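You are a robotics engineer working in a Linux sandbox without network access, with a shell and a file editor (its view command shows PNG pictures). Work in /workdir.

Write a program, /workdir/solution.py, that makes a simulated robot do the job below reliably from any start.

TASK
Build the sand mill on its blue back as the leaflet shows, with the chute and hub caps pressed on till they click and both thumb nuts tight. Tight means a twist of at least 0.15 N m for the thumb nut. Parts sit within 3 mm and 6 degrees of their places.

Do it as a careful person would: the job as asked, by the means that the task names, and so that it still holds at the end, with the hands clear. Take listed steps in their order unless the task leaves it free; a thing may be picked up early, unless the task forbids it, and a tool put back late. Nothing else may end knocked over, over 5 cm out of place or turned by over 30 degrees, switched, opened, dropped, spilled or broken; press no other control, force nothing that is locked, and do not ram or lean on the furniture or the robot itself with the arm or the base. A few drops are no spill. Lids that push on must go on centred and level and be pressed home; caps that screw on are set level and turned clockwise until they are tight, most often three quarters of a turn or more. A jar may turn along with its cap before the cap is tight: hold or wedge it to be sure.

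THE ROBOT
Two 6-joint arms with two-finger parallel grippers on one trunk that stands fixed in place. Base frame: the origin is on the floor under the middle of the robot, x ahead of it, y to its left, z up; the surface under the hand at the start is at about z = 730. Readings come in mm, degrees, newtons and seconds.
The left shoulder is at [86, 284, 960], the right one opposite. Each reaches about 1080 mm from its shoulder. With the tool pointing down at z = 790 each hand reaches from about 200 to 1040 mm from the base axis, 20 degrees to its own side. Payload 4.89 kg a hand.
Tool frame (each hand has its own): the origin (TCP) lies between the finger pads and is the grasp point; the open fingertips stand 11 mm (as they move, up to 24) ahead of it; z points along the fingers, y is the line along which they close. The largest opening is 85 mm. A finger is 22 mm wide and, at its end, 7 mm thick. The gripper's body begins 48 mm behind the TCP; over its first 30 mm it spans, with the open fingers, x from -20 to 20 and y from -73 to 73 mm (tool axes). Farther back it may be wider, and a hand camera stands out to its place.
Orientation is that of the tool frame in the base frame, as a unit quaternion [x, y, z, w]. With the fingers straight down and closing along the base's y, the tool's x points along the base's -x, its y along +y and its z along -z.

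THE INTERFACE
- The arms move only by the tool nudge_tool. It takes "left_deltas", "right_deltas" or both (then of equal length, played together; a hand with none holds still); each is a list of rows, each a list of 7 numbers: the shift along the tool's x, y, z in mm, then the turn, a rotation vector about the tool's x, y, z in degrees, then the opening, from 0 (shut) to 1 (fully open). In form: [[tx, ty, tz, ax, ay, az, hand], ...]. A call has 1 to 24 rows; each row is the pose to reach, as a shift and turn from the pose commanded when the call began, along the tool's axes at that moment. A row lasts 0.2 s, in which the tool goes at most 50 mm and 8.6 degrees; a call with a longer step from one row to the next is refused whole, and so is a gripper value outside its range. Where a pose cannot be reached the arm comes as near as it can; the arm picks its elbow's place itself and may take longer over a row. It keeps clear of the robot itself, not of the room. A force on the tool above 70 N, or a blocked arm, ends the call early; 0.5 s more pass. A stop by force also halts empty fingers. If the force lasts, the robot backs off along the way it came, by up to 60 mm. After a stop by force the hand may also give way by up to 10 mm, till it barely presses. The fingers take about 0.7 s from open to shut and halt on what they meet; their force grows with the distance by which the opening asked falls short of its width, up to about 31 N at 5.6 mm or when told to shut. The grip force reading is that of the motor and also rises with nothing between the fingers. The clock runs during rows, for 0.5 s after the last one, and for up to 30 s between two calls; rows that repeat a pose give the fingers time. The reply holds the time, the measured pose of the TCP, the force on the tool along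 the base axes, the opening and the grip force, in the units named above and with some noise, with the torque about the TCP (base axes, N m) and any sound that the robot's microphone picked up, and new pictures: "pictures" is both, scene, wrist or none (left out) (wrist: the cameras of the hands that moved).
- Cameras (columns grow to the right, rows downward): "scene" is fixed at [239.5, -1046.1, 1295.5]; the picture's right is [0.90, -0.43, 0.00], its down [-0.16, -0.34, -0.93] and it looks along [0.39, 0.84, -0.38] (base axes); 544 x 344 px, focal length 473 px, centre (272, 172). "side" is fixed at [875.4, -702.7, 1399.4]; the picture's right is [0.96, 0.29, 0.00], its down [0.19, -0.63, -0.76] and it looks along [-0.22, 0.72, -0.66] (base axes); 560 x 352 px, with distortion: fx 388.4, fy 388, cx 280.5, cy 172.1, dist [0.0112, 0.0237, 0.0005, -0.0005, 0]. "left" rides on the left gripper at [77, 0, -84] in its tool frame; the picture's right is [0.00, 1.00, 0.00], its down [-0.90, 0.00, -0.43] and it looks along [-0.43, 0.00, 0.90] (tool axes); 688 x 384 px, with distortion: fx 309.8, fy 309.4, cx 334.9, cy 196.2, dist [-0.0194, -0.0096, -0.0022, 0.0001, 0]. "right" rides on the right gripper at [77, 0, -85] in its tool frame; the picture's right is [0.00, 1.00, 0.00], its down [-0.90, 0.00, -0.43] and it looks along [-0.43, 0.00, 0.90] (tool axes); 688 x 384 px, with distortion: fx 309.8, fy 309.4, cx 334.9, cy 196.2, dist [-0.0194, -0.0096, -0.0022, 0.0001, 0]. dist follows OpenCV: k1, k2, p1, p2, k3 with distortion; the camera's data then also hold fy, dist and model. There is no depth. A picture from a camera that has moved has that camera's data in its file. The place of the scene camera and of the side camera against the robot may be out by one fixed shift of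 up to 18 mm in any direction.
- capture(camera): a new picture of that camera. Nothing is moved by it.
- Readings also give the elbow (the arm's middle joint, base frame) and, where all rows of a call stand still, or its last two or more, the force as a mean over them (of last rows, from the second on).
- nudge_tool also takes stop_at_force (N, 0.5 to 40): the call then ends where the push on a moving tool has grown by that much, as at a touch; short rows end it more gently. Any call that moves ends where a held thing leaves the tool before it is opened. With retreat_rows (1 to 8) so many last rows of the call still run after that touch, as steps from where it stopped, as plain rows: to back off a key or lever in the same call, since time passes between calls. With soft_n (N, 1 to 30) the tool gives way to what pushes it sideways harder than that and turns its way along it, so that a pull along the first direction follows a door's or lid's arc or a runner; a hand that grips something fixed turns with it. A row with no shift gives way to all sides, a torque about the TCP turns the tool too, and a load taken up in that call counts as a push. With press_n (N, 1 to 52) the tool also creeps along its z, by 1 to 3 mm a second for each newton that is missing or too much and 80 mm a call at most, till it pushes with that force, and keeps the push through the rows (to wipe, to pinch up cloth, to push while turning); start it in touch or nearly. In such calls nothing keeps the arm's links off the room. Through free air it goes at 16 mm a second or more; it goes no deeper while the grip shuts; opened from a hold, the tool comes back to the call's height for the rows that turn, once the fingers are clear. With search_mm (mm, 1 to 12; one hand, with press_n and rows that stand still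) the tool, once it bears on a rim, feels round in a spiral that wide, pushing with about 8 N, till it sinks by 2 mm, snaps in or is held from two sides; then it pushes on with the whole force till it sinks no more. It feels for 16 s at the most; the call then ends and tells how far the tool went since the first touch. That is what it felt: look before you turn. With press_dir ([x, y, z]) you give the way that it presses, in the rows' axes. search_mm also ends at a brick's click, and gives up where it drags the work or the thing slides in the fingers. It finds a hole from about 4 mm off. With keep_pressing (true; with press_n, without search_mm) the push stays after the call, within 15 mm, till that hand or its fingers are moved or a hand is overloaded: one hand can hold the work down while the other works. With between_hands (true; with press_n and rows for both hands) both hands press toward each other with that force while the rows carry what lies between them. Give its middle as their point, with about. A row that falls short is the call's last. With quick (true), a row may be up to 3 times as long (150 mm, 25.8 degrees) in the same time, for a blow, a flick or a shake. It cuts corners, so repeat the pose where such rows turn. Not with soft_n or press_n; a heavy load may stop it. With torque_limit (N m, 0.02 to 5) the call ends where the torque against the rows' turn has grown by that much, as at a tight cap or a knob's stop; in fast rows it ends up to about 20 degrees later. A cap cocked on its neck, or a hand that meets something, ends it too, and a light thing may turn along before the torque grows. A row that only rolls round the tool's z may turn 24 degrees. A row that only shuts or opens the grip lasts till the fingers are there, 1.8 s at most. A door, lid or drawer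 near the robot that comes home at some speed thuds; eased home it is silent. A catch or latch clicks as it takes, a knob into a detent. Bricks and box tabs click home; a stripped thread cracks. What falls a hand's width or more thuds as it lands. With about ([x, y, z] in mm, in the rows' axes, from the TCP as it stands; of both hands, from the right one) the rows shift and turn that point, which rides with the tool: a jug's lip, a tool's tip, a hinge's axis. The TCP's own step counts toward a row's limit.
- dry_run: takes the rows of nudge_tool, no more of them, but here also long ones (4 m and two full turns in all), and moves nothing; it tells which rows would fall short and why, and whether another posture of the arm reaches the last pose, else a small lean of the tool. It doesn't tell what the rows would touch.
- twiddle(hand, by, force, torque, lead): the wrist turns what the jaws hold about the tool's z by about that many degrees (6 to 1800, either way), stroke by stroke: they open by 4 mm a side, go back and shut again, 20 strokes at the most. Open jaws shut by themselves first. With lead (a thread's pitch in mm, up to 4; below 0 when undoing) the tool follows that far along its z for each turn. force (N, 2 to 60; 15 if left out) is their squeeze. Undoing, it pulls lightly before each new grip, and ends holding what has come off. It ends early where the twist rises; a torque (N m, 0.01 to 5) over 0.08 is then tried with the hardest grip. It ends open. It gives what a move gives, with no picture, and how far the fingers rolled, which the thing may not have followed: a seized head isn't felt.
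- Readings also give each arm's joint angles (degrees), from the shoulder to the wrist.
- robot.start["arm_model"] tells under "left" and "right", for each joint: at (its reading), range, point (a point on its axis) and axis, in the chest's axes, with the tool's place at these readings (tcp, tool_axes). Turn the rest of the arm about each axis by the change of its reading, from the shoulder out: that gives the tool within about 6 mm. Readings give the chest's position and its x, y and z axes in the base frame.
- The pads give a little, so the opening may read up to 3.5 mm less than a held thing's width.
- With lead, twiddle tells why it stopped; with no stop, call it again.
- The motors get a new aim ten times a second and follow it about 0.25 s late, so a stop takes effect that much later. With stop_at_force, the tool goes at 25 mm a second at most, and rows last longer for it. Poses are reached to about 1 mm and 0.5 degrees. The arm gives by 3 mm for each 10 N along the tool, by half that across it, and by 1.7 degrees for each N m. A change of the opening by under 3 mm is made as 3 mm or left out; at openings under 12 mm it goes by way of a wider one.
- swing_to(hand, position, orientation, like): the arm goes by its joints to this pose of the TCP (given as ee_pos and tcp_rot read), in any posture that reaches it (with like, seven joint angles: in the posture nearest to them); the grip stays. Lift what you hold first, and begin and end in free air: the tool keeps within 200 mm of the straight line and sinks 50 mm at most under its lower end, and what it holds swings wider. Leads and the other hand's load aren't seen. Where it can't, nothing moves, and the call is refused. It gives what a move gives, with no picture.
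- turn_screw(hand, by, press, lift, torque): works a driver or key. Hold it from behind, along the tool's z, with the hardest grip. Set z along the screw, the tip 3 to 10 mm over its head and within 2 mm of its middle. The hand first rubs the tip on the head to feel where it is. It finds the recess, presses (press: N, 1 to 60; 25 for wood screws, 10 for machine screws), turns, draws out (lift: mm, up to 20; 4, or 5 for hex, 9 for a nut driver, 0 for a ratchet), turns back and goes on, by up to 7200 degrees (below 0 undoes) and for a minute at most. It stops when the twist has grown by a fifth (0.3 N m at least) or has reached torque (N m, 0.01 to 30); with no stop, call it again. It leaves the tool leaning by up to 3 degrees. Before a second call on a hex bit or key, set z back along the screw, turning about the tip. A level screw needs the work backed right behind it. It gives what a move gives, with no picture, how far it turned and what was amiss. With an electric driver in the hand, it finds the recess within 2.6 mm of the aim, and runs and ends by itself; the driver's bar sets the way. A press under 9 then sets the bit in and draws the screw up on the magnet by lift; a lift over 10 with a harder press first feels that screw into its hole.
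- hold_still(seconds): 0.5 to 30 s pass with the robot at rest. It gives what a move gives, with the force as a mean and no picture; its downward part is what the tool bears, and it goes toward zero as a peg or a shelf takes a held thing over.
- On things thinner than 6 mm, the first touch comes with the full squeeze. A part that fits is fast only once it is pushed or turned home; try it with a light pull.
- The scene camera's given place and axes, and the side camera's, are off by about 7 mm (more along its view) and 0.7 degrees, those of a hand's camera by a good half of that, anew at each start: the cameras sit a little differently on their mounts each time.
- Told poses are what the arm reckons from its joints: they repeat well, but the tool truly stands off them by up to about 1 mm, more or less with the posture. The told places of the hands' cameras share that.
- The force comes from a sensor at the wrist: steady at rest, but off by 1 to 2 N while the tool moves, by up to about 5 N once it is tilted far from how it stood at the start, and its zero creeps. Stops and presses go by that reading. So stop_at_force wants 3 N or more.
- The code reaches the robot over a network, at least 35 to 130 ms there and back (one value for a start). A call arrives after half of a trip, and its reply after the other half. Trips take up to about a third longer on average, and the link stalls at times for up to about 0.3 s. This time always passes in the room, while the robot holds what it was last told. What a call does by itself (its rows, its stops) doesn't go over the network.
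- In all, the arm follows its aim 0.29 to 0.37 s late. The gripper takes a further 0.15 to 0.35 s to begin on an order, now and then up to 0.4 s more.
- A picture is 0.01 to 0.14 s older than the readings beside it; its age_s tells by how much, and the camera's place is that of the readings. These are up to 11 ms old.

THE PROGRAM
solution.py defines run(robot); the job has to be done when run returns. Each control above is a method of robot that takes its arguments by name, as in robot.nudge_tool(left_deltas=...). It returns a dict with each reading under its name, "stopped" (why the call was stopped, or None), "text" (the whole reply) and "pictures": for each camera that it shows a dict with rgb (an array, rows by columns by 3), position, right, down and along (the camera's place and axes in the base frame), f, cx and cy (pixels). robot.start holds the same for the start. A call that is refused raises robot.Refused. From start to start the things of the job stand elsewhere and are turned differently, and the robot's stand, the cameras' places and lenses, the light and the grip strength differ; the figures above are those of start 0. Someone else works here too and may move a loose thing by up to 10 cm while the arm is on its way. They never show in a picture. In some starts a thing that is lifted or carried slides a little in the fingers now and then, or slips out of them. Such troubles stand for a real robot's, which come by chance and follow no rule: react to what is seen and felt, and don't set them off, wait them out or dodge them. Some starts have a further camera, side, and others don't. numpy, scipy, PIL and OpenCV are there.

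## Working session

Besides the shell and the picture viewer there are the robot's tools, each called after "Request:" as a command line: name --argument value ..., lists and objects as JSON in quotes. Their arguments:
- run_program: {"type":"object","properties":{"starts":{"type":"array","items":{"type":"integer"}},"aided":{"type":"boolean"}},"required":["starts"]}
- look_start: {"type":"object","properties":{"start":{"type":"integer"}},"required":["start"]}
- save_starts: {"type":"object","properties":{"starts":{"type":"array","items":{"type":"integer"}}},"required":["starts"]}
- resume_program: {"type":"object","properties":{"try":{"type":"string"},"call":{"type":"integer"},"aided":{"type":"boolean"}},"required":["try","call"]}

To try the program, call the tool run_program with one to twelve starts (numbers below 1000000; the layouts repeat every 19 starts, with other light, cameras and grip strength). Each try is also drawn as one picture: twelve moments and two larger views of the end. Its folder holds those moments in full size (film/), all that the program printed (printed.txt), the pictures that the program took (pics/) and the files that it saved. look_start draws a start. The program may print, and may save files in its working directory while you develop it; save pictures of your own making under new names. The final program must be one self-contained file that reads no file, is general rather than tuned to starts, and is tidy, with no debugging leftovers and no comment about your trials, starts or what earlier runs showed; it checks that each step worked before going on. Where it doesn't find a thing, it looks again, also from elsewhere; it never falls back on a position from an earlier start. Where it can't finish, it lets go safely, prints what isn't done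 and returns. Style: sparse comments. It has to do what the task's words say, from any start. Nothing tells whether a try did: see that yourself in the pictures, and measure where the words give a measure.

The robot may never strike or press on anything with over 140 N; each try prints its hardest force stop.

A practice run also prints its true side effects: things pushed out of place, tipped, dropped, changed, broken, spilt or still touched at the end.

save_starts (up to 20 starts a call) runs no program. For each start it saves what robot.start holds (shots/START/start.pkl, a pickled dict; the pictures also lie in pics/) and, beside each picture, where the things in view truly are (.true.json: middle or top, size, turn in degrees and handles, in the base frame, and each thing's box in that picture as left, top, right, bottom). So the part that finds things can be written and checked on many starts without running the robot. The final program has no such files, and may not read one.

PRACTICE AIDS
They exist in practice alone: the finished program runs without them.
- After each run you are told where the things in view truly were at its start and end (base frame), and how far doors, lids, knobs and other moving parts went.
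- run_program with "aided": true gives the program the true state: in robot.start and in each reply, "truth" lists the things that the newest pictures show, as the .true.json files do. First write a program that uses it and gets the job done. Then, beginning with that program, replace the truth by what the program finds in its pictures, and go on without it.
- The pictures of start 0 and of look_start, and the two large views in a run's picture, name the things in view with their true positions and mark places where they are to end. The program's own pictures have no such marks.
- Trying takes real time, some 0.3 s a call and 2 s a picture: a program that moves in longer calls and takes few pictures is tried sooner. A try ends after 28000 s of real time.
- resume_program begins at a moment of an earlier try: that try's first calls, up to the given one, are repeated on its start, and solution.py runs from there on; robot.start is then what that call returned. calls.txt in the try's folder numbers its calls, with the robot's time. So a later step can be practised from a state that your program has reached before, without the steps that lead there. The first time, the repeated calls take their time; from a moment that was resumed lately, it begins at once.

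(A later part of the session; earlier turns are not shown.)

```bash
cd /workdir && cat src/70_plan.py; sed -n 1,330p src/80_job.py
```

```text
# Planning.

def overhead(tool, load):
    """The pose raised so far that the load (points in the tool frame) passes over everything."""
    return shift(z=max(0, OVERHEAD - carry(tool, load)[:, 2].min())) @ tool


def awkwardness(arm, tool):
    heading = wrap(yaw_of(tool @ inv(DOWN)) - arm.facing(tool[:3, 3]))
    return tilt_of(tool @ DOWN) / 6 + abs(heading) / 70


def cheapest(choices, extra, bound=np.inf):
    """The least total of a known cost and a further one, which is worked out only where it can matter."""
    best = bound, None
    for cost, choice in sorted(choices, key=lambda c: c[0]):
        if cost >= best[0]:
            break
        more, result = extra(choice, best[0] - cost)
        if cost + more < best[0]:
            best = cost + more, result
    return best


def plan_grip(bench, arm, part, goals, bound=45):
    """The cost, and the hand's pose for taking the part, its grip on it and the goal that suits that grip."""
    hold, skins, known = HOLDS[part.kind], bench.skins(part), {}
    skins = skins[np.min([norm(skins - pose[:3, 3]) for pose in [part.pose] + goals[::6]], 0) < 330]

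    def tightness(tool, grip, bound):
        key = tuple(np.round(10 * tool[:3] + .01).flat)
        if key not in known:
            room = bench.room(tool, hold.opening, skins)
            known[key] = [25 / min(room, 7) - 25 / 7 if room > .8 else np.inf, None]
        cost, reached = known[key]
        if cost < bound and reached is None:
            load = np.vstack([whole_hand(30).corners, carry(inv(grip), part.shape.corners)])
            reached = known[key][1] = arm.reaches(tool) and arm.reaches(overhead(tool, load))
        return cost if reached else np.inf

    def placing(grip, bound):
        tools = [(goal, goal @ grip) for goal in goals]
        return cheapest([(awkwardness(arm, tool), (goal, tool)) for goal, tool in tools if tool[2, 2] < -.45],
                        lambda choice, left: (tightness(choice[1], grip, 3 * left) / 3, choice[0]), bound)

    def taking(choice, bound):
        tool, grip = choice
        cost, goal = placing(grip, bound)
        return np.inf if goal is None else cost + tightness(tool, grip, bound - cost), (tool, grip, goal)

    choices, tip = [], shift(z=fingertip(hold.width))
    for askew in (0, 6, -6)[:1 if part.kind in PERIOD else 3]:
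        swing = tip @ turn(x=askew) @ inv(tip)
        for cost, grip in grips(part.kind):
            tool = part.pose @ grip @ swing
            if tool[2, 2] < -.65 and abs(tool[2, 1]) < .2:
                choices.append((cost + abs(askew) + awkwardness(arm, tool), (tool, grip)))
    return cheapest(choices, taking, bound)


def plan_rest(bench, arm, nut, busy):
    """Poses in which the shut fingertips bear on the nut, clear of the other arm's bulk; the best first."""
    top, skins, found = carry(nut.pose, nut.shape.high * UP), bench.skins(nut), []
    skins = skins[norm(skins - top) > 20]
    tips = [(x, y, fingertip(0)) for x in (-11, 11) for y in (-7.5, 7.5)]
    for lean, aside, heading in itertools.product((15, 30, 45, 60), range(-75, 76, 25), (0, 90, -90, 150, -150)):
        tool = turn(z=arm.facing(top) + aside) @ turn(y=-lean) @ turn(z=heading) @ DOWN
        corners = carry(tool, tips)
        tool[:3, 3] = top - corners[corners[:, 2] < corners[:, 2].min() + 1].mean(0)
        if arm.reaches(tool) and arm.reaches(overhead(tool, arm.load)) and bench.room(tool, 0, skins) > 4:
            balls = arm.bulk(tool)
            gap = (norm(balls[:, None, :3] - busy[:, :3]) - balls[:, 3:] - busy[:, 3]).min()
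            if gap > 25:
                found.append((lean / 10 + abs(heading) / 200 - min(gap, 80) / 5, tool))
    return [tool for _, tool in sorted(found, key=lambda f: f[0])]


def spun(pose, kind, step=15):
    """The pose, and for a round part all its turns."""
    return [pose @ turn(z=yaw) for yaw in range(0, 360, step if kind in PERIOD else 360)]


def spread_out(poses, points):
    """Points of the back at each of the poses (x, y, yaw)."""
    c, s = np.cos(np.radians(poses[:, 2:])), np.sin(np.radians(poses[:, 2:]))
    x, y = np.array(points, float)[:, :2].T
    return np.stack([poses[:, :1] + c * x - s * y, poses[:, 1:2] + s * x + c * y], -1)


def strain(bench, arms, poses):
    """How far beyond easy reach the seats lie, for the arms that get at their parts; a nut takes both arms."""
    total, nuts = np.zeros(len(poses)), []
    for kind, colour, seat in STEPS:
        seats = spread_out(poses, [carry(seat, HOLDS[kind].places[0][:3])])[:, 0]
        worst = np.zeros(len(poses))
        for part in bench.supply(kind, colour):
            nearest = min(arm.distance(part.centre) for arm in arms)
            able = [arm for arm in arms if arm.distance(part.centre) <= max(nearest, 880)]
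            worst = np.maximum(worst, np.min([arm.distance(seats) for arm in able], 0) - 875)
        total += worst * (.15 if kind in ('axle', 'wheel', 'cap') else .5)
        if kind == 'nut':
            nuts.append([arm.distance(seats) for arm in arms])
    nuts = np.array(nuts)
    turning, holding = 3 * np.maximum(nuts - 870, 0), np.clip(nuts[::-1, ::-1] - 1020, 0, 150) / 2
    return total + (turning + holding).min(1).sum(0)


def plan_site(bench, arms):
    """The poses through which to slide the back so that the arms reach all its seats, and the parts in its way."""
    here = np.r_[bench.back.pose[:2, 3], yaw_of(bench.back.pose)]
    moves = np.array(list(itertools.product(range(-240, 241, 12), range(-180, 181, 12), range(-110, 111, 10))))
    gaps, plate = bench.open_ground(), bench.back.shape.solids[0]
    outline = np.vstack([plate.outline, plate.rim(16)[0]])
    parts = [t for t in bench.movable if bench.floor(t.centre) == TABLE]
    edge, trays = gaps(spread_out(here[None], outline)).min(-1)[:, 0]

    def sliding(move, bound):
        poses = here + np.linspace(0, 1, 25)[1:, None] * move
        last = gaps(spread_out(poses[-1:], outline)).min(-1)[:, 0]
        cost = 1.5 * max(0, 35 - last[0]) + max(0, 30 - last[1])
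        if last.min() < 12 or cost > bound:
            return np.inf, None
        swept = spread_out(poses, outline)
        if (gaps(swept).min((1, 2)) < [min(edge, 10), min(trays, 12)]).any():
            return np.inf, None
        blocking = [t for t in parts if norm(swept - t.centre[:2]).min() < t.shape.size + 10]
        return cost + 30 * len(blocking), ([flat(x, y, TABLE, yaw) for x, y, yaw in poses], blocking)

    staying = strain(bench, arms, here[None])[0] + 3 * max(0, 25 - edge)
    costs = strain(bench, arms, here + moves) + 8 + norm(moves[:, :2]) / 25 + abs(moves[:, 2]) / 12
    return cheapest(zip(costs, moves), sliding, staying)[1] or ([], [])


def free_spots(bench, part, arm, avoid):
    """Poses where the part would stand well clear of all else and of those points, handy for that arm."""
    skins, gaps, spots = cKDTree(np.vstack([bench.skins(part), avoid])[:, :2]), bench.open_ground(), []
    yaws = range(0, 360, 360 if part.kind in PERIOD else 30)
    for x, y in itertools.product(range(-420, 421, 30), repeat=2):
        spot = bench.back.pose[:3, 3] + [x, y, 0]
        spot[2] = bench.floor(spot)
        if not 350 < arm.distance(spot) < 860 or norm(spot - part.centre) < 40 or skins.query(spot[:2])[0] < 10:
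            continue
        for yaw in yaws:
            pose = resting(part.shape, np.eye(4), spot, yaw)
            corners = carry(pose, part.shape.skin[::7])
            room = skins.query(corners[:, :2])[0].min()
            if spot[2] == TABLE:
                room = min(room, gaps(corners)[0].min() - 15) - 5
            if room > 8 and bench.floor(corners[0]) == spot[2] != TABLE + PLATE:
                spots.append((norm(spot - part.centre) / 40 - min(room, 30), pose))
    spots = [pose for _, pose in sorted(spots, key=lambda s: s[0])]
    return [turned for pose in spots[:4 * len(yaws)] for turned in spun(pose, part.kind, 30)]


# The job.

TIGHT, FIRM = .15, .27  # N m: the least twist for a nut, and the one aimed for
ROLL = 165  # how far the wrist turns to either side
NUT_GRIP = 59.5  # the fingertips' height while they turn a nut, just over the bar's ribs
# Offsets with which to try a seat; the camera tells least along its view.
TRIES = ((0, 0), (0, 0), (1.1, 0), (-1.1, 0), (0, 1), (0, -1), (2.2, 0), (-2.2, 0))
# Rounds of views to search from: ahead of a tray's middle, outward of it, and the distance.
SEARCH = (((-40, 30, 320), (0, -170, 380)), ((-90, 50, 240), (60, 50, 250)),
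          ((140, 40, 380), (-60, -160, 250), (40, -160, 280)))


class Trouble(Exception):
    """A step went wrong."""


class Job:
    def __init__(self, robot):
        self.link = Link(robot)
        self.arms = [Arm(self.link, hand) for hand in HANDS]
        self.bench = self.origin = self.busy = self.goal = None
        self.todo, self.lost, self.doubts = list(STEPS), [], []

    @property
    def back(self):
        return self.bench.back

    # Getting about.

    def engage(self, arm):
        """Gives the arm the table to itself."""
        if self.busy is not arm:
            for other in self.arms:
                if other is not arm:
                    self.travel(other, other.station)
            self.busy = arm
        if not arm.calibrated:
            self.calibrate(arm)

    def travel(self, arm, goal):
        """Goes up and across to the goal, or to the lowest safe height over it."""
        load = arm.load
        start, end = overhead(arm.aim, load), overhead(goal, load)
        if start[2, 3] > arm.aim[2, 3] + 2:
            self.expect(arm, arm.move(start, 25))
        way = [overhead(pose, load) for pose in arm.line(arm.aim, end)]
        if goal is not arm.station and self.leaflet_gap(way, load) < min(20, self.leaflet_gap([start, end], load) - 3):
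            self.travel(arm, arm.station)
            way = [overhead(pose, load) for pose in arm.line(arm.aim, end)]
        self.expect(arm, arm.follow(way))
        if norm(arm.pose[:3, 3] - end[:3, 3]) > 10:
            raise Trouble(f'the {arm.hand} arm fell short')

    def leaflet_gap(self, poses, load):
        behind = box(0, 200, -210, 210, 0, 297)
        return min([behind.gap(carry(inv(leaflet.pose) @ pose, load)).min()
                    for leaflet in (self.bench.loose('leaflet') if self.bench else []) for pose in poses] + [np.inf])

    def expect(self, arm, stopped=None):
        if arm.held and arm.opening < HOLDS[arm.held.kind].width - 4:
            part, arm.held = arm.held, None
            self.bench.forget(part)
            self.lost.append(carry(arm.pose @ part.pose, part.shape.centre))
            for socket in self.bench.loose('socket') * (part.kind == 'axle'):
                if norm(socket.pose[:2, 3] - part.home[:2, 3]) < 5:
                    self.bench.forget(socket)
                    self.bench.things.append(Thing('stand', None, socket.pose))
            raise Trouble(f'the {part.kind} slipped out of the hand')
        if stopped:
            raise Trouble(f'the {arm.hand} arm was stopped: {stopped}')

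    def lower(self, arm, goal, stride=5.):
        """A gentle move that has to meet nothing."""
        self.expect(arm, arm.move(goal, stride, rest=2, stop_at_force=5))

    # Looking.

    def view(self, arm, target, distance, heading=0, lean=0):
        pose = arm.viewpoint(target, distance, heading, lean)
        if pose is None:
            return []
        if not arm.held:
            arm.preset(85)
        self.travel(arm, pose)
        return [arm.look()]

    def find_back(self):
        def looks():
            shots = self.link.robot.start['pictures']
            yield [arm.look() for arm in self.arms] + [Picture(shots[name]) for name in shots if name not in HANDS]
            for angle in (0, 25, -25, 50):
                target = carry(turn(z=angle), [750, 0, TABLE])
                arm = self.nearest(target)
                yield self.view(arm, target, 450)
                self.travel(arm, arm.station)
        for pictures in looks():
            found = [f for p in pictures for f in seek([p], 'back', 'blue', lambda point: [TABLE], [])]
            score, back = max(found, key=lambda f: f[0], default=(0, None))
            if score > .85:
                self.bench, self.origin = Bench(back), flat(*back.pose[:3, 3], bearing(back.centre))
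                for arm, aside in zip(self.arms, (290, -290)):
                    facing = arm.facing(carry(self.origin, [0, aside, 0]))
                    arm.station = flat(*arm.chain.base[:2], TABLE + 250, facing) @ shift(x=400) @ DOWN
                return
        raise Trouble('the blue back was not found')

    def nearest(self, point):
        return min(self.arms, key=lambda arm: arm.distance(point))

    def fit_back(self, pictures):
        return support(self.bench.fit_mill(pictures, {self.back: level(self.back)}, WIDE)['mill'], 60)

    def follow_back(self, arm, pictures):
        """Brings the back's pose up to date, and looks for it farther round if it has been moved."""
        back, last = self.back, self.back.pose
        if pictures and self.fit_back(pictures) > .65:
            return
        poses = [shift(x, y) @ last @ turn(z=yaw) for x in range(-120, 121, 30) for y in range(-120, 121, 30)
                 for yaw in (range(-45, 46, 15) if self.bench.built('axle') or arm.calibrated else (0, 180))]
        for distance, heading in ((280, 0), (380, 0), (320, 60), (320, -60)):
            pictures, back.pose = self.view(arm, last[:3, 3], distance, heading), last
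            if not pictures:
                continue
            if arm.calibrated and self.fit_back(pictures) > .7:
                return
            if best_pose(pictures, back, [last] + poses, self.bench.scenery) > .7 and self.fit_back(pictures) > .55:
                return
        back.pose = last
        raise Trouble('the blue back is not to be seen')

    def calibrate(self, arm):
        """Finds how the camera sits on the hand, from several views of the back."""
        for _ in range(3):
            self.follow_back(arm, [])
            target = carry(self.back.pose, [0, 0, PLATE])
            pictures = [arm.look()] + [picture for heading, lean in ((80, 0), (0, 20), (-80, 0))
                                       for picture in self.view(arm, target, 190, heading, lean)]
            traces = refine(pictures, {self.back: level(self.back, 5)}, self.bench.scenery, ((16, 8), (12, 6)) + WIDE,
                            mount=freedom([4, 4, 10, .5, .5, .5]))[self.back]
            if len(pictures) > 2 and min(support([trace]) for trace in traces) > .6:
                arm.mount, arm.calibrated = pictures[0].mount, True
                self.bench.views += pictures
                return
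        raise Trouble(f'the {arm.hand} camera could not be calibrated')

    def survey(self, places):
        """Takes stock from views of places (ahead, aside, distance) round where the back lay at first."""
        pictures = []
        for ahead, aside, distance in places:
            target = carry(self.origin, [ahead, aside, 0])
            arm = self.nearest(carry(self.origin, [0, np.sign(aside) * 290, 0]))
            self.engage(arm)
            pictures += self.view(arm, target, distance)
        self.bench.views += pictures
        self.bench.take_stock(pictures)

    def tray_place(self, side):
        """Where the tray on that side lies, ahead and aside."""
        places = [carry(inv(self.origin), tray.centre)[:2] for tray in self.bench.loose('tray')]
        return next((place for place in places if place[1] * side > 0), (0, 290 * side))

    def search(self, wanted):
        """Looks round, first where things were lost, until what is wanted has turned up."""
        while self.lost and not wanted():
            ahead, aside, _ = carry(inv(self.origin), self.lost.pop())
            aside = np.clip(aside, self.tray_place(-1)[1] - 70, self.tray_place(1)[1] + 70)
            self.survey([(ahead, aside, distance) for distance in (340, 250)])
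        self.lost = []
        sides = (1, -1) if self.busy is self.arms[0] else (-1, 1)
        for places, side in itertools.product(SEARCH, sides):
            if wanted():
                return
            ahead, aside = self.tray_place(side)
            self.survey([(ahead + farther, aside + side * out, distance) for farther, out, distance in places])

    # Taking a part.

    def choose(self, parts, goals):
        """The best of the parts, the arm for it and its plan; or None."""
        def planning(choice, bound):
            arm, part = choice
            if part.kind == 'stand':
                part = Thing('axle', None, part.pose)
                self.bench.forget(choice[1])
            cost, plan = plan_grip(self.bench, arm, part, goals, bound)
            if part is not choice[1]:
                self.bench.things.append(choice[1])
            return cost, (*choice, plan)
        far = [(arm, part, max(arm.distance(part.centre), arm.distance(goals[0][:3, 3])))
               for arm in self.arms for part in parts]
        return cheapest([(max(distance - 850, 0) / 12 + 2 * (arm is not self.busy), (arm, part))
                         for arm, part, distance in far if distance < 1120], planning, 45)[1]

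    def inspect(self, arm, part, tool):
        """Looks at a loose part from above; returns whether it is there."""
        self.engage(arm)
        arm.preset(85)
        self.travel(arm, shift(z=60) @ tool)
        picture, before = arm.look(), part.centre
        self.bench.take_stock([picture])
        if part in self.bench.things and self.bench.shows(picture, part):
            return True
        if part is self.back:
            self.follow_back(arm, [])
        else:
            self.bench.forget(part)
            self.lost.append(before)
        return False

    def reach_for(self, arm, part, tool, opening):
        """Brings the open fingers down round the part, unless a last look shows that it has moved."""
        self.engage(arm)
        arm.preset(opening)
        self.travel(arm, tool)
        top, planned = carry(part.pose, part.shape.corners)[:, 2].max(), part.pose
        self.lower(arm, shift(z=max(top + 12 - carry(tool, arm.load)[:, 2].min(), 15)) @ tool)
        if not self.bench.shows(arm.look(), part):
            part.pose = planned
            return False
        moved = untwist(inv(planned) @ part.pose)
        if norm(moved[:3]) > 3 or norm(moved[3:]) > 3 and part.kind in ('wheel', *HOLDS.keys() - PERIOD):
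            return False
        tool = shift(*part.centre - carry(planned, part.shape.centre)) @ tool
        self.lower(arm, tool)
        return norm(arm.pose[:3, 3] - tool[:3, 3]) < 1.8

    def take(self, parts, goals, relay=True):
        """Grips one of the parts so that it can be set at one of the goals; returns the arm, grip and goal."""
        for _ in range(8):
            self.search(parts)
            if not parts():
                raise Trouble('the part was not found')
            choice = self.choose(parts(), goals())
            if choice:
                arm, part, (tool, _, _) = choice
                if not self.inspect(arm, part, tool):
                    continue
                choice = self.choose([part], goals())
            if not choice:
                if not relay:
                    raise Trouble('the part cannot be gripped where it lies')
                self.make_way(parts()[0], goals()[0])
                continue
            arm, part, (tool, grip, goal) = choice
            kind = 'axle' if part.kind == 'stand' else part.kind
            if self.reach_for(arm, part, tool, HOLDS[kind].opening):
                self.grasp(arm, part, kind, grip)
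                return arm, grip, goal
        raise Trouble('the part is not where it was seen')

    def grasp(self, arm, part, kind, grip):
        arm.grip(0)
        if part.kind == 'stand':
            self.bench.forget(part)
            self.bench.things.append(Thing('socket', None, part.pose))
            part = Thing('axle', None, part.pose)
            self.bench.things += [part] * arm.holds(kind)
        if not arm.holds(kind):
            arm.grip(HOLDS[kind].opening)
            raise Trouble(f'the {kind} was not gripped')
        if part is not self.back:
            part.home, part.hand, arm.held = part.pose, arm.hand, part
            part.pose = part.grip = inv(grip)
            self.expect(arm, arm.rise(20, 8))

    def fit_held(self, arm, picture):
        """Finds how the part lies between the fingers. An axle's mirror shank shows too little to follow it far."""
        part, start = arm.held, arm.held.grip
        pads = shift(z=fingertip(arm.opening) - 8)

        def fit(poses, spread, steps=NEAR):
            edges = best_fit([picture], part, poses, freedom(spread, inv(start) @ pads), self.bench.scenery, steps)
            return edges, part.pose
        if part.kind == 'axle':
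            fit([start], [.6, .4, .5, .2, .2, 0], NEAR[1:])
            return
        if part.kind == 'wheel':
            edges, pose = fit([start @ turn(z=yaw) for yaw in range(-24, 25, 8)], [1, .5, .7, .7, 1.5, 3])
        elif part.kind in PERIOD:
            edges, pose = fit([start], [.6, .5, .7, .7, 2.5, 1.5])
        else:
            edges, pose = fit([start], [1.5, .8, 1.5, 1, 2.5, 2], WIDE)
        if edges < (.58 if part.kind in ('nut', 'cap') else .68):
            slid = [shift(*-drop * arm.pose[2, :3] * [1, 0, 1]) @ pads @ turn(y=angle) @ inv(pads) @ start
                    for drop, angle in itertools.product((0, 3, 6, 10), (0, -8, 8, -16, 16))]
            other = fit(slid, [.6, .5, 1.5, .7, 4, 2])
            edges, pose = other if other[0] > edges + .12 else (edges, pose)
        between_pads = untwist(inv(pads) @ pose @ inv(start) @ pads) * [1, 0, 1, 0, 1, 1]
        part.pose, part.grip = pose, pads @ twist(between_pads) @ inv(pads) @ start

    def let_go(self, arm):
        part, arm.held = arm.held, None
        arm.ease()
        part.pose, part.hand = arm.pose @ part.pose, None
        arm.grip(HOLDS[part.kind].opening)
        self.expect(arm, arm.rise(25))

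    def set_down(self, arm, goal):
        self.travel(arm, goal @ inv(arm.held.pose))
        self.fit_held(arm, arm.look())
        tool = goal @ inv(arm.held.pose)
        self.travel(arm, tool)
        arm.move(shift(z=-1) @ tool, 5, stop_at_force=4)
        self.expect(arm)
        part = arm.held
        self.let_go(arm)
        part.pose = shift(*(part.pose - goal)[:2, 3]) @ goal

    def put_aside(self, part, towards, avoid=np.zeros((0, 3))):
        goals = free_spots(self.bench, part, towards, avoid)
        if not goals:
            raise Trouble(f'there is no room for the {part.kind}')
        arm, _, goal = self.take(lambda: [part] * (part in self.bench.things), lambda: goals, relay=False)
        self.set_down(arm, goal)

    def make_way(self, part, goal):
        """Moves a part that cannot go straight to its goal to a handier spot, or else a neighbour that hems it in."""
        skin = carry(part.pose, part.shape.skin)
        gaps = {t: cKDTree(skin).query(carry(t.pose, t.shape.skin))[0].min() for t in self.bench.movable}
        for thing in sorted((t for t in gaps if gaps[t] < 45), key=gaps.get):
            arm = self.nearest(goal[:3, 3] if thing is part else thing.centre)
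            goals = free_spots(self.bench, thing, arm, skin)
            if goals and self.choose([thing], goals):
                return self.put_aside(thing, arm, skin)
        raise Trouble(f'the {part.kind} cannot be taken to its place')

    def place_back(self):
        """Slides the back to where the arms reach all its seats."""
```

```bash
cd /workdir && sed -n 330,660p src/80_job.py; cat tools/dev.py
```

```text
        """Slides the back to where the arms reach all its seats."""
        for _ in range(4):
            way, blocking = plan_site(self.bench, self.arms)
            for part in blocking:
                swept = np.vstack([carry(pose, self.back.shape.skin) for pose in way[::2] + way[-1:]])
                self.put_aside(part, self.nearest(part.centre), swept)
            if not way:
                return
            arm, grip, _ = self.take(lambda: [self.back], lambda: way[-1:], relay=False)
            arm.follow([pose @ grip for pose in way], stop_at_force=12)
            self.back.pose = flat(*(arm.pose @ inv(grip))[:2, 3], TABLE, yaw_of(arm.pose @ inv(grip)))
            arm.grip(HOLDS['back'].opening)
            self.follow_back(arm, self.view(arm, self.back.pose[:3, 3], 260))
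            if norm(untwist(inv(way[-1]) @ self.back.pose)) < 12:
                return

    # Building a part in.

    def target(self, kind, seat):
        """Where the seat is; the caps go by the bar, which has some play."""
        if kind == 'cap':
            return self.bench.built('bar')[0].pose @ shift(z=-SLEEVE_TOP) @ seat
        return self.back.pose @ seat

    def line_up(self, arm):
        """Fits the held part and the mill to one picture; returns whether the mill is seen."""
        picture, last = arm.look(), self.back.pose
        self.fit_held(arm, picture)
        if support(self.bench.fit_mill([picture], {self.back: freedom([2, 2, 0, 0, 0, 1])})['mill'], 40) > .6:
            return True
        self.back.pose = last
        return self.fit_back([picture]) > .65

    def gauge(self, arm, seat):
        """Touches the top of the boss with the held axle, to learn how far that sticks out."""
        part = arm.held
        tool = self.back.pose @ shift(x=5, z=ENTRY['axle']) @ seat @ inv(part.grip)
        self.travel(arm, tool)
        if arm.move(shift(z=-6) @ tool, 3, stop_at_force=4):
            self.expect(arm)
            part.pose = part.grip = part.grip @ shift(z=tool[2, 3] - arm.pose[2, 3] - .4)

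    def insert(self, arm, seat):
        """Lowers the held part onto its seat; returns the seat as the part is turned on it."""
        part = arm.held
        tool = self.target(part.kind, seat) @ inv(part.pose)

        def turned():
            return seat @ turn(z=yaw_of(inv(self.target(part.kind, seat)) @ tool @ part.pose) * (part.kind in PERIOD))

        def over(height):
            return shift(z=height) @ self.target(part.kind, turned()) @ inv(part.pose)

        def standoff():
            return (arm.pose @ part.pose)[2, 3] - self.target(part.kind, seat)[2, 3]

        def seated():
            self.expect(arm)
            if self.line_up(arm):
                error = inv(self.target(part.kind, seat)) @ arm.pose @ part.pose
                return norm(error[:2, 3]) < 2.5 and standoff() < STANDOFF.get(part.kind, 3) and tilt_of(error) < 6

        entry, found = ENTRY[part.kind], False
        for ahead, aside in TRIES:
            if not found:
                self.travel(arm, over(entry + 5))
                picture = arm.look()
                self.fit_held(arm, picture)
                self.follow_back(arm, [picture])
                self.travel(arm, over(entry + 5))
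            self.lower(arm, over(entry + 5))
            found = self.line_up(arm)
            if found and norm(arm.pose[:3, 3] - over(entry + 5)[:3, 3]) > 1:
                self.lower(arm, over(entry + 5))
                found = self.line_up(arm)
            if not found:
                continue
            self.link.heard = ''
            offset = shift(*carry(turn(z=yaw_of(arm.aim @ DOWN)), [ahead, aside, 0]))
            self.expect(arm, arm.move(offset @ over(entry + 3)))
            heights = np.r_[np.arange(entry + 1, max(entry - 14, -3), -2), np.arange(entry - 16, -3, -4), -3]
            arm.follow([offset @ over(height) for height in heights], stop_at_force=5)
            if seated():
                return turned()
            self.expect(arm, arm.rise(entry + 5 - standoff(), 5))
        raise Trouble(f'the {part.kind} did not go onto its seat')

    def clicked(self, arm, forces):
        for force in forces:
            if 'snap' not in self.link.heard and 'click' not in self.link.heard:
                arm.press(force, rest=5)
        arm.ease()
        return 'snap' in self.link.heard or 'click' in self.link.heard

    def push_home(self, arm, part, tool):
        """Presses on top of the part with the shut fingers."""
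        top = carry(part.pose, [0, 0, part.shape.high[2]])
        tool = frame(top - fingertip(0) * tool[:3, 2], tool[:3, :3])
        self.travel(arm, tool)
        arm.grip(0)
        self.lower(arm, shift(z=12) @ tool)
        arm.move(shift(z=-3) @ tool, 3, stop_at_force=5)
        done = self.clicked(arm, (20, 32, 45))
        arm.rise(15)
        return done

    def confirm(self, arm, part):
        """Whether the part is seen on its seat, from one side or another."""
        arm.preset(85)
        for heading in (None, 70, -70)[part.kind == 'axle':]:
            if heading:
                pictures = self.view(arm, part.centre, 150, heading)
            else:
                self.travel(arm, shift(z=25) @ arm.aim)
                pictures = [arm.look()]
            if not pictures:
                continue
            self.follow_back(arm, pictures)
            seated = self.back.pose @ part.seat
            poses = spun(seated, part.kind, 8)[:8] if part.kind == 'wheel' else [part.pose]
            edges = best_fit(pictures, part, poses, freedom([1, 1, 1, 1, 1, 2]), self.bench.scenery)
            error = inv(seated) @ part.pose
            if edges > .6 and norm(error[:2, 3]) < 2.5 and error[2, 3] < 2.5:
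                if part.kind in ('wheel', 'bar'):
                    part.seat = part.local
                return True
        return False

    def build_in(self, kind, colour, seat):
        arm = next((arm for arm in self.arms if arm.held), None)
        if not arm:
            arm, _, goal = self.take(lambda: self.bench.supply(kind, colour),
                                     lambda: spun(self.target(kind, seat), kind))
            self.goal = seat @ inv(self.target(kind, seat)) @ goal
        elif kind == 'axle':
            self.gauge(arm, self.goal)
        part = arm.held
        seat = self.insert(arm, self.goal)
        home = kind not in ('chute', 'cap') or self.clicked(arm, (14, 22))
        tool = arm.aim
        self.let_go(arm)
        seat = inv(self.back.pose) @ self.target(kind, seat)
        self.bench.seat(part, shift(z=part.pose[2, 3] - TABLE - BAR_TOP) @ seat if kind == 'nut' else seat)
        if not self.confirm(arm, part):
            self.bench.forget(part)
            self.lost.append(part.centre)
            raise Trouble(f'the {kind} is not on its seat')
        if not home and not self.push_home(arm, part, tool):
            self.doubts.append(f'the {kind} was pressed on, but no click was heard')

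    # The thumb nuts.

    def over_nut(self, arm, nut, wrist):
        """The upright pose for turning the nut, with the wrist at that angle."""
        tool = flat(*nut.pose[:2, 3], TABLE + NUT_GRIP + fingertip(26), arm.facing(nut.centre)) @ DOWN
        q = arm.chain.solve(tool)
        return None if q is None else tool @ turn(z=wrist - arm.sense * q[-1])

    def turners(self, nut):
        """The arms that can turn the nut, the one at work first."""
        able = [arm for arm in self.arms if arm.distance(nut.centre) < 905]
        if not able:
            raise Trouble('the nut is out of reach')
        return sorted(able, key=lambda arm: arm is not self.busy)

    def find_nut(self, arm, nut, wrist):
        """Brings the open hand over the nut and measures how high on its post that is."""
        self.engage(arm)
        arm.preset(HOLDS['nut'].opening)
        self.travel(arm, self.over_nut(arm, nut, wrist))
        self.follow_back(arm, [arm.look()])
        self.travel(arm, self.over_nut(arm, nut, wrist))
        self.lower(arm, shift(z=18) @ self.over_nut(arm, nut, wrist))
        picture, post = arm.look(), nut.seat[:2, 3]
        self.bench.fit_mill([picture], {self.back: level(self.back, 1)})
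        poses = [self.back.pose @ shift(*post, BAR_TOP + height) for height in range(0, 11, 2)]
        if best_fit([picture], nut, poses, freedom(PLAY['nut']), self.bench.scenery) > .5:
            nut.seat = shift(*post, nut.local[2, 3])
        nut.local = nut.seat

    def grip_nut(self, arm, nut, wrist):
        self.lower(arm, self.over_nut(arm, nut, wrist), 4)
        arm.grip(0)
        if not arm.holds('nut'):
            arm.grip(HOLDS['nut'].opening)
            raise Trouble('the nut was not gripped')

    def run_down(self, nut):
        """Spins the nut down its post, stroke by stroke, until it meets the bar."""
        arm = self.turners(nut)[0]
        self.find_nut(arm, nut, -ROLL)
        for _ in range(14):
            self.grip_nut(arm, nut, -ROLL)
            snug = arm.press(8, 2 * ROLL, 23.5 if nut.seat[2, 3] > BAR_TOP + 2.3 else 8, rest=1, torque_limit=.09)
            nut.seat = shift(z=-PITCH * (arm.wrist + ROLL) / 360) @ nut.seat
            if snug and nut.seat[2, 3] > BAR_TOP + 3:
                arm.press(4, -ROLL - arm.wrist, 12, rest=1)
            arm.ease()
            arm.grip(HOLDS['nut'].opening)
            if snug:
                self.find_nut(arm, nut, arm.wrist)
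                if nut.seat[2, 3] < BAR_TOP + 1.8:
                    self.bench.seat(self.bench.built('bar')[0], shift(z=SLEEVE_TOP))
                    return
                self.lower(arm, self.over_nut(arm, nut, arm.wrist), 4)
            self.expect(arm, arm.roll(-ROLL - arm.wrist))
        raise Trouble('the nut did not run down')

    def plan_hold(self, nut):
        """An arm and its wrist's angle for tightening the nut, the other arm, and its poses for holding the mill."""
        other = next(t for t in self.bench.built('nut') if t is not nut)
        for arm in sorted(self.turners(nut), key=lambda arm: arm.distance(nut.centre) - arm.distance(other.centre)):
            helper = self.arms[arm is self.arms[0]]
            wrist = min(range(-ROLL, ROLL - 90, 15), key=lambda wrist: self.over_nut(
                arm, nut, wrist + 30)[:3, 0] @ (other.centre - nut.centre))
            busy = np.vstack([arm.bulk(self.over_nut(arm, nut, wrist + more)) for more in (0, 45, 90)])
            rests = plan_rest(self.bench, helper, other, busy)
            if rests:
                return arm, wrist, helper, [inv(self.back.pose) @ rest for rest in rests]
        return self.turners(nut)[0], -ROLL, None, []

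    def hold_down(self, arm, tool):
        """Presses on the mill with the shut fingertips and goes on pressing; returns whether that could be done."""
        if not arm.is_free([overhead(tool, arm.load), tool]):
            return False
        arm.preset(0)
        self.travel(arm, tool)
        self.lower(arm, shift(z=8) @ tool)
        arm.move(shift(z=-6) @ tool, 2, stop_at_force=4)
        arm.press(10, keep_pressing=True)
        return True

    def nip_up(self, arm, force):
        """Turns on in small steps for as long as the twist grows; returns the greatest twist."""
        zero, twists, last = arm.twist, [0], min(arm.wrist + 90, ROLL)
        while arm.wrist < last and twists[-1] < FIRM and (len(twists) < 5 or twists[-1] > twists[-5] + .02):
            arm.press(force, np.clip((FIRM - twists[-1]) / .012, 6, 15), 4, rest=2)
            twists.append(arm.twist - zero)
        arm.ease()
        return max(twists)

    def tighten(self, nut):
        twists = []
        for attempt in range(3):
            arm, wrist, helper, rests = self.plan_hold(nut)
            self.find_nut(arm, nut, wrist + 5 * attempt)
            self.grip_nut(arm, nut, wrist + 5 * attempt)
            held = any(self.hold_down(helper, self.back.pose @ rest) for rest in rests[:12])
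            twists.append(self.nip_up(arm, 5 if held else 15))
            arm.grip(HOLDS['nut'].opening)
            if held:
                helper.ease()
                self.travel(helper, helper.station)
            self.expect(arm, arm.rise(25))
            if twists[-1] > TIGHT + (.06 if held else .03):
                return
        if max(twists) < TIGHT:
            raise Trouble('the nut did not get tight')
        self.doubts.append(f'a nut took a twist of only {max(twists):.2f} N m')

    # The whole.

    def recover(self, put_back):
        """Takes the hands up, after putting back what is held if that is asked for."""
        self.busy = None
        for arm in self.arms:
            arm.ease()
            if not arm.held and not arm.order:
                arm.grip(arm.opening + 12)
            self.travel(arm, arm.aim)
        for arm in self.arms:
            if arm.held:
                self.engage(arm)
                if put_back:
                    self.set_down(arm, arm.held.home)

    def persist(self, step, *arguments):
        for attempt in itertools.count(1):
            try:
                return step(*arguments)
            except (Trouble, self.link.robot.Refused) as trouble:
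                if attempt == 6:
                    raise
                print(f'Trying again: {trouble}.')
            keep = step == self.build_in and any(
                arm.held and arm.held.kind == arguments[0] and (attempt % 2 or arm.held.kind == 'axle')
                for arm in self.arms)
            with contextlib.suppress(Trouble):
                self.recover(not keep)

    def prepare(self):
        self.persist(self.find_back)
        self.persist(self.survey, [(-45, -290, 330), (0, -120, 380), (0, 120, 380), (-25, 290, 330)])
        self.persist(self.search, lambda: not self.bench.missing())
        self.persist(self.place_back)

    def build(self):
        while self.todo:
            kind, colour, seat = self.todo[0]
            self.persist(self.build_in, kind, colour, seat)
            if kind == 'nut':
                nuts = self.bench.built('nut')
                self.persist(self.run_down, min(nuts, key=lambda nut: norm(nut.seat[:3, 3] - seat[:3, 3])))
                for nut in nuts * (len(nuts) == len(POSTS)):
                    self.persist(self.tighten, nut)
            self.todo.pop(0)

    def withdraw(self):
        self.recover(True)
        for arm in self.arms:
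            arm.preset(85)
            self.travel(arm, arm.station)


def run(robot):
    job = Job(robot)
    try:
        job.prepare()
        job.build()
    except (Trouble, robot.Refused) as trouble:
        print(f'Gave up: {trouble}. Not done: ' + ', '.join(step[0] for step in job.todo) + '.')
    with contextlib.suppress(Trouble, robot.Refused):
        job.withdraw()
    for doubt in job.doubts:
        print(f'Not sure: {doubt}.')


# ---- dev hooks
import time,traceback,pickle,os,functools as _ft
np.set_printoptions(suppress=True,linewidth=220,precision=2)
T0=time.time(); DEV={'n':0,'depth':0}
class Logged:
    def __init__(s,r):
        s._r=r; s.start=r.start; s.Refused=r.Refused; s.n=0; s.t=0; s.f=open('calls_dev.txt','w'); s.truth=[]
    def __getattr__(s,n):
        f=getattr(s._r,n)
        def g(*a,**k):
            o=f(*a,**k); s.n+=1; s.t=o.get('time',s.t)
            if n=='nudge_tool':
                h='left' if 'left_deltas' in k else 'right'; rows=k[h+'_deltas']
                opt={a:b for a,b in k.items() if 'deltas' not in a and a!='press_dir'}
                base=('time','left_','right_','chest','left j','right j','stops so')
                extra=' | '.join(l[:170] for l in o['text'].split('\n') if not l.startswith(base))
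                line=f"{s.n} t{s.t} {h[0]} {len(rows)}r {np.round(rows[-1],1)} {opt or ''} -> {o[h+'_ee_pos']} F{o[h+'_contact_force']} T{o[h+'_torque']} w{o[h+'_gripper_width']} j6 {o[h+'_joint angles'][-1]} {extra}"
                s.f.write(line+'\n'); s.f.flush()
                if o.get('heard') or 'reach' in extra or 'left the tool' in extra or 'blocked' in extra: say('!',extra)
            return o
        return g
LOG=open('dev.txt','w')
def say(*a):
    r=DEV.get('robot'); print(f"[{r.n if r else 0} t{r.t if r else 0:.0f} r{time.time()-T0:.0f}]"+' '*DEV['depth'],*a,flush=True,file=LOG)
_print=print
def print(*a,**k):
    if 'file' not in k: say('PRINT',*a); a=[str(x)[:110] for x in a]
    _print(*a,**k)
def xyz(T): return np.r_[T[:3,3],yaw_of(T)].round(1)
def brief(x):
    if isinstance(x,Arm): return x.hand[0]
    if isinstance(x,Thing): return f"{x.kind}{xyz(x.pose)}"
    if isinstance(x,np.ndarray): return str(xyz(x)) if x.shape==(4,4) else str(x.round(1)) if x.size<8 else ''
    if isinstance(x,(tuple,list)): return '('+' '.join(brief(y) for y in x[:4])+')'
    if isinstance(x,float): return f'{x:.2f}'
    if callable(x) or isinstance(x,(Picture,Bench)): return ''
    return str(x)
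def traced(cls,*names):
    for name in names:
        def wrap_(f,name=name):
            def g(self,*a,**k):
                say(name,*[brief(x) for x in a]); DEV['depth']+=1
                try: o=f(self,*a,**k)
                finally: DEV['depth']-=1
                if o is not None: say(' =',brief(o))
                return o
            return g
        setattr(cls,name,wrap_(getattr(cls,name)))
_look=Arm.look
def look(self):
    p=_look(self); DEV['n']+=1; p.n=DEV['n']
    pickle.dump(dict(tool=p.tool,mount=p.mount,opening=p.opening,hand=p.hand,shot={k:v for k,v in self.link.reply['pictures'][self.hand].items() if k!='rgb'},
        things=[(t.kind,t.colour,t.pose,t.hand,t.seat) for t in (DEV['job'].bench.things if DEV['job'].bench else [])]),open(f'p{p.n:03d}.pkl','wb'))
    cv2.imwrite(f'p{p.n:03d}.png',p.rgb[...,::-1]); watch(self.link.reply.get('truth') or [],p.n,self); return p
KNOWN=[]
def watch(truth,n,arm):
    open('truth.txt','a').write(f'p{n} '+' '.join(f"{t['name'].replace(' ','_')}{t['centre']}y{t.get('yaw',0):.0f}t{t.get('tilt')}".replace(', ',',') for t in truth)+'\n')
    for t in truth:
        if 'centre' not in t: continue
        t.setdefault('tilt',0); t.setdefault('yaw',0)
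        if arm.held and arm.held.kind in t['name']+(' wheel' if 'paddle' in t['name'] else '') and norm(t['centre']-arm.pose[:3,3])<45 and t.get('foot_top_z',[0])[0]>733:
            say('  ~inhand',f'p{n}',t['name'],carry(inv(arm.pose),t['centre']).round(1),'tilt',t['tilt'],'believed',arm.held.centre.round(1),f'{tilt_of(arm.pose@arm.held.pose):.0f}'); continue
        same=[k for k in KNOWN if k['name']==t['name']]
        if not any(norm(np.subtract(k['centre'],t['centre']))<2.1 and abs(k['tilt']-t['tilt'])<3 for k in same):
            if len(same)>={'hub cap':3,'steel axle':3,'thumb nut':2}.get(t['name'],1): say('  ~true',f'p{n}',t['name'],t['centre'],'yaw',t['yaw'],'tilt',t['tilt'],t.get('foot_top_z'))
            KNOWN.append(t)
Arm.look=look
_refine=refine
def refine(pictures,free,*a,**k):
    old={b:b.pose for b in free}; tr=_refine(pictures,free,*a,**k)
    import sys; who=sys._getframe(1).f_code.co_name
    if who=='fit_mill': who=sys._getframe(2).f_code.co_name
    if who not in('best_pose','best_fit'):
        say(' fit',who,'p%s'%getattr(pictures[-1],'n',''),*[(f"{b.kind} {untwist(inv(old[b])@b.pose).round(1)}" if not b.base else b.kind)+f" s{support(tr[b]):.2f}/{sum(len(t.uv) for t in tr[b])}" for b in free])
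    return tr
_bf=best_fit
def best_fit(pictures,thing,*a):
    import sys; who=sys._getframe(1).f_code.co_name; old=thing.pose; e=_bf(pictures,thing,*a)
    if who!='fit': say(' fit',who,f'p{pictures[-1].n}',thing.kind,untwist(inv(old)@thing.pose).round(1),f's{e:.2f}',f'l{likeness(pictures,thing):.2f}' if thing.colour else '',f'seat error {untwist(inv(thing.seat)@thing.local).round(1)}' if thing.base else '')
    return e
_fh=Job.fit_held
def fit_held(self,arm,picture):
    p=arm.held; old=p.pose; e=_fh(self,arm,picture); D=p.pose@inv(old); t=Trace(picture,p,picture.own,2)
    say(' held',f'p{picture.n}',np.r_[p.centre-carry(old,p.shape.centre),untwist(D)[3:]].round(1),f's{support([t]):.2f}/{len(t.uv)}',f'l{likeness([picture],p):.2f}' if p.colour else '',f'w{arm.opening}')
Job.fit_held=fit_held
_ts=Bench.take_stock
def take_stock(self,pictures):
    old={t:t.pose for t in self.things}; _ts(self,pictures)
    for t in old:
        if t not in self.things: say(' gone',brief(t))
        elif norm(t.pose[:3,3]-old[t][:3,3])>2: say(' moved',brief(t),(t.pose[:3,3]-old[t][:3,3]).round(1))
    new=[brief(t) for t in self.things if t not in old]
    if new: say(' new',*new)
    if self.missing(): say(' missing',self.missing())
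Bench.take_stock=take_stock
_pg=plan_grip
def plan_grip(bench,arm,part,goals,*a):
    t=time.time(); c,p=_pg(bench,arm,part,goals,*a)
    if p or time.time()-t>3: say(' plan',arm.hand[0],part.kind,f'{c:.1f}',p and f"lean {tilt_of(p[0]@DOWN):.0f} head {wrap(yaw_of(p[0]@inv(DOWN))-arm.facing(p[0][:3,3])):.0f}/{wrap(yaw_of(p[2]@p[1]@inv(DOWN))-arm.facing(p[2][:3,3])):.0f}",f'{time.time()-t:.1f}s')
    return c,p
Job.plain={}
_lg=Job.let_go
def let_go(self,arm):
    say(' let_go at',untwist(inv(self.back.pose)@arm.pose@arm.held.pose).round(1)); _lg(self,arm)
Job.let_go=let_go
_press=Arm.press
def press(self,force,angle=0.,*a,**k):
    o=_press(self,force,angle,*a,**k); say(f' press {force} {angle:.0f} -> z{self.pose[2,3]:.1f} j6 {self.joints[-1]} F{self.force.round(1)} Tz {self.twist} w{self.opening}',(o or '')[:50]); return o
Arm.press=press
_bi=Job.build_in
def build_in(self,kind,colour,seat):
    n=len(STEPS)-len(self.todo); say('STEP',n,kind,colour)
    pickle.dump(dict(call=DEV['robot'].n,things=[(t.kind,t.colour,t.pose,t.hand,t.seat) for t in self.bench.things],origin=self.origin,todo=len(self.todo),
        arms=[{k:getattr(a,k) for k in('mount','order','aim','calibrated','station')} for a in self.arms],busy=self.arms.index(self.busy or self.arms[0]),start={k:v for k,v in DEV['first'].items()}if n==0 else None),open(f'ck{DEV["robot"].n}.pkl','wb'))
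    if n>=DEV.get('until',99): raise KeyboardInterrupt
    return _bi(self,kind,colour,seat)
Job.build_in=build_in
traced(Job,'calibrate','survey','inspect','put_aside','place_back','push_home','confirm','tighten','nip_up','run_down','gauge','hold_down','plan_hold','recover','find_back','make_way','reach_for')
_init=Job.__init__
def init(self,robot):
    _init(self,robot); DEV['job']=self
    if DEV.get('resume'):
        run_,call=DEV['resume']; ck=pickle.load(open(f'/workdir/runs/{run_}/ck{call}.pkl','rb')); things=[]
        for k,c,p,h,s in ck['things']: t=Thing(k,c,p); t.hand,t.seat=h,s; things.append(t)
        self.bench=Bench([t for t in things if t.kind=='back'][0]); self.bench.things=things; self.origin=ck['origin']; self.todo=STEPS[-ck['todo']:]
        [self.bench.seat(t,t.seat) for t in things if t.seat is not None]; self.link.reply=DEV['now']
        for a,d in zip(self.arms,ck['arms']): a.__dict__.update(d)
        self.busy=self.arms[ck['busy']]; self.prepare=lambda:None
Job.__init__=init
_run=run
def run(robot):
    robot=DEV['robot']=Logged(robot)
    if DEV.get('resume'):
        import glob
        DEV['now']=robot.start; robot.n=DEV['resume'][1]
        robot.start=pickle.load(open(DEV.get('first_from') or f'/workdir/runs/{DEV["resume"][0]}/first.pkl','rb'))
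    DEV['first']={}; pickle.dump(robot.start,open('first.pkl','wb'))
    try: _run(robot)
    except KeyboardInterrupt: DEV['job'].withdraw()
    except Exception: say(traceback.format_exc()); print('EXC',traceback.format_exc()[-100:])
    print('END',len(DEV['job'].todo),'left; t',round(robot.t),'real',round(time.time()-T0))
```

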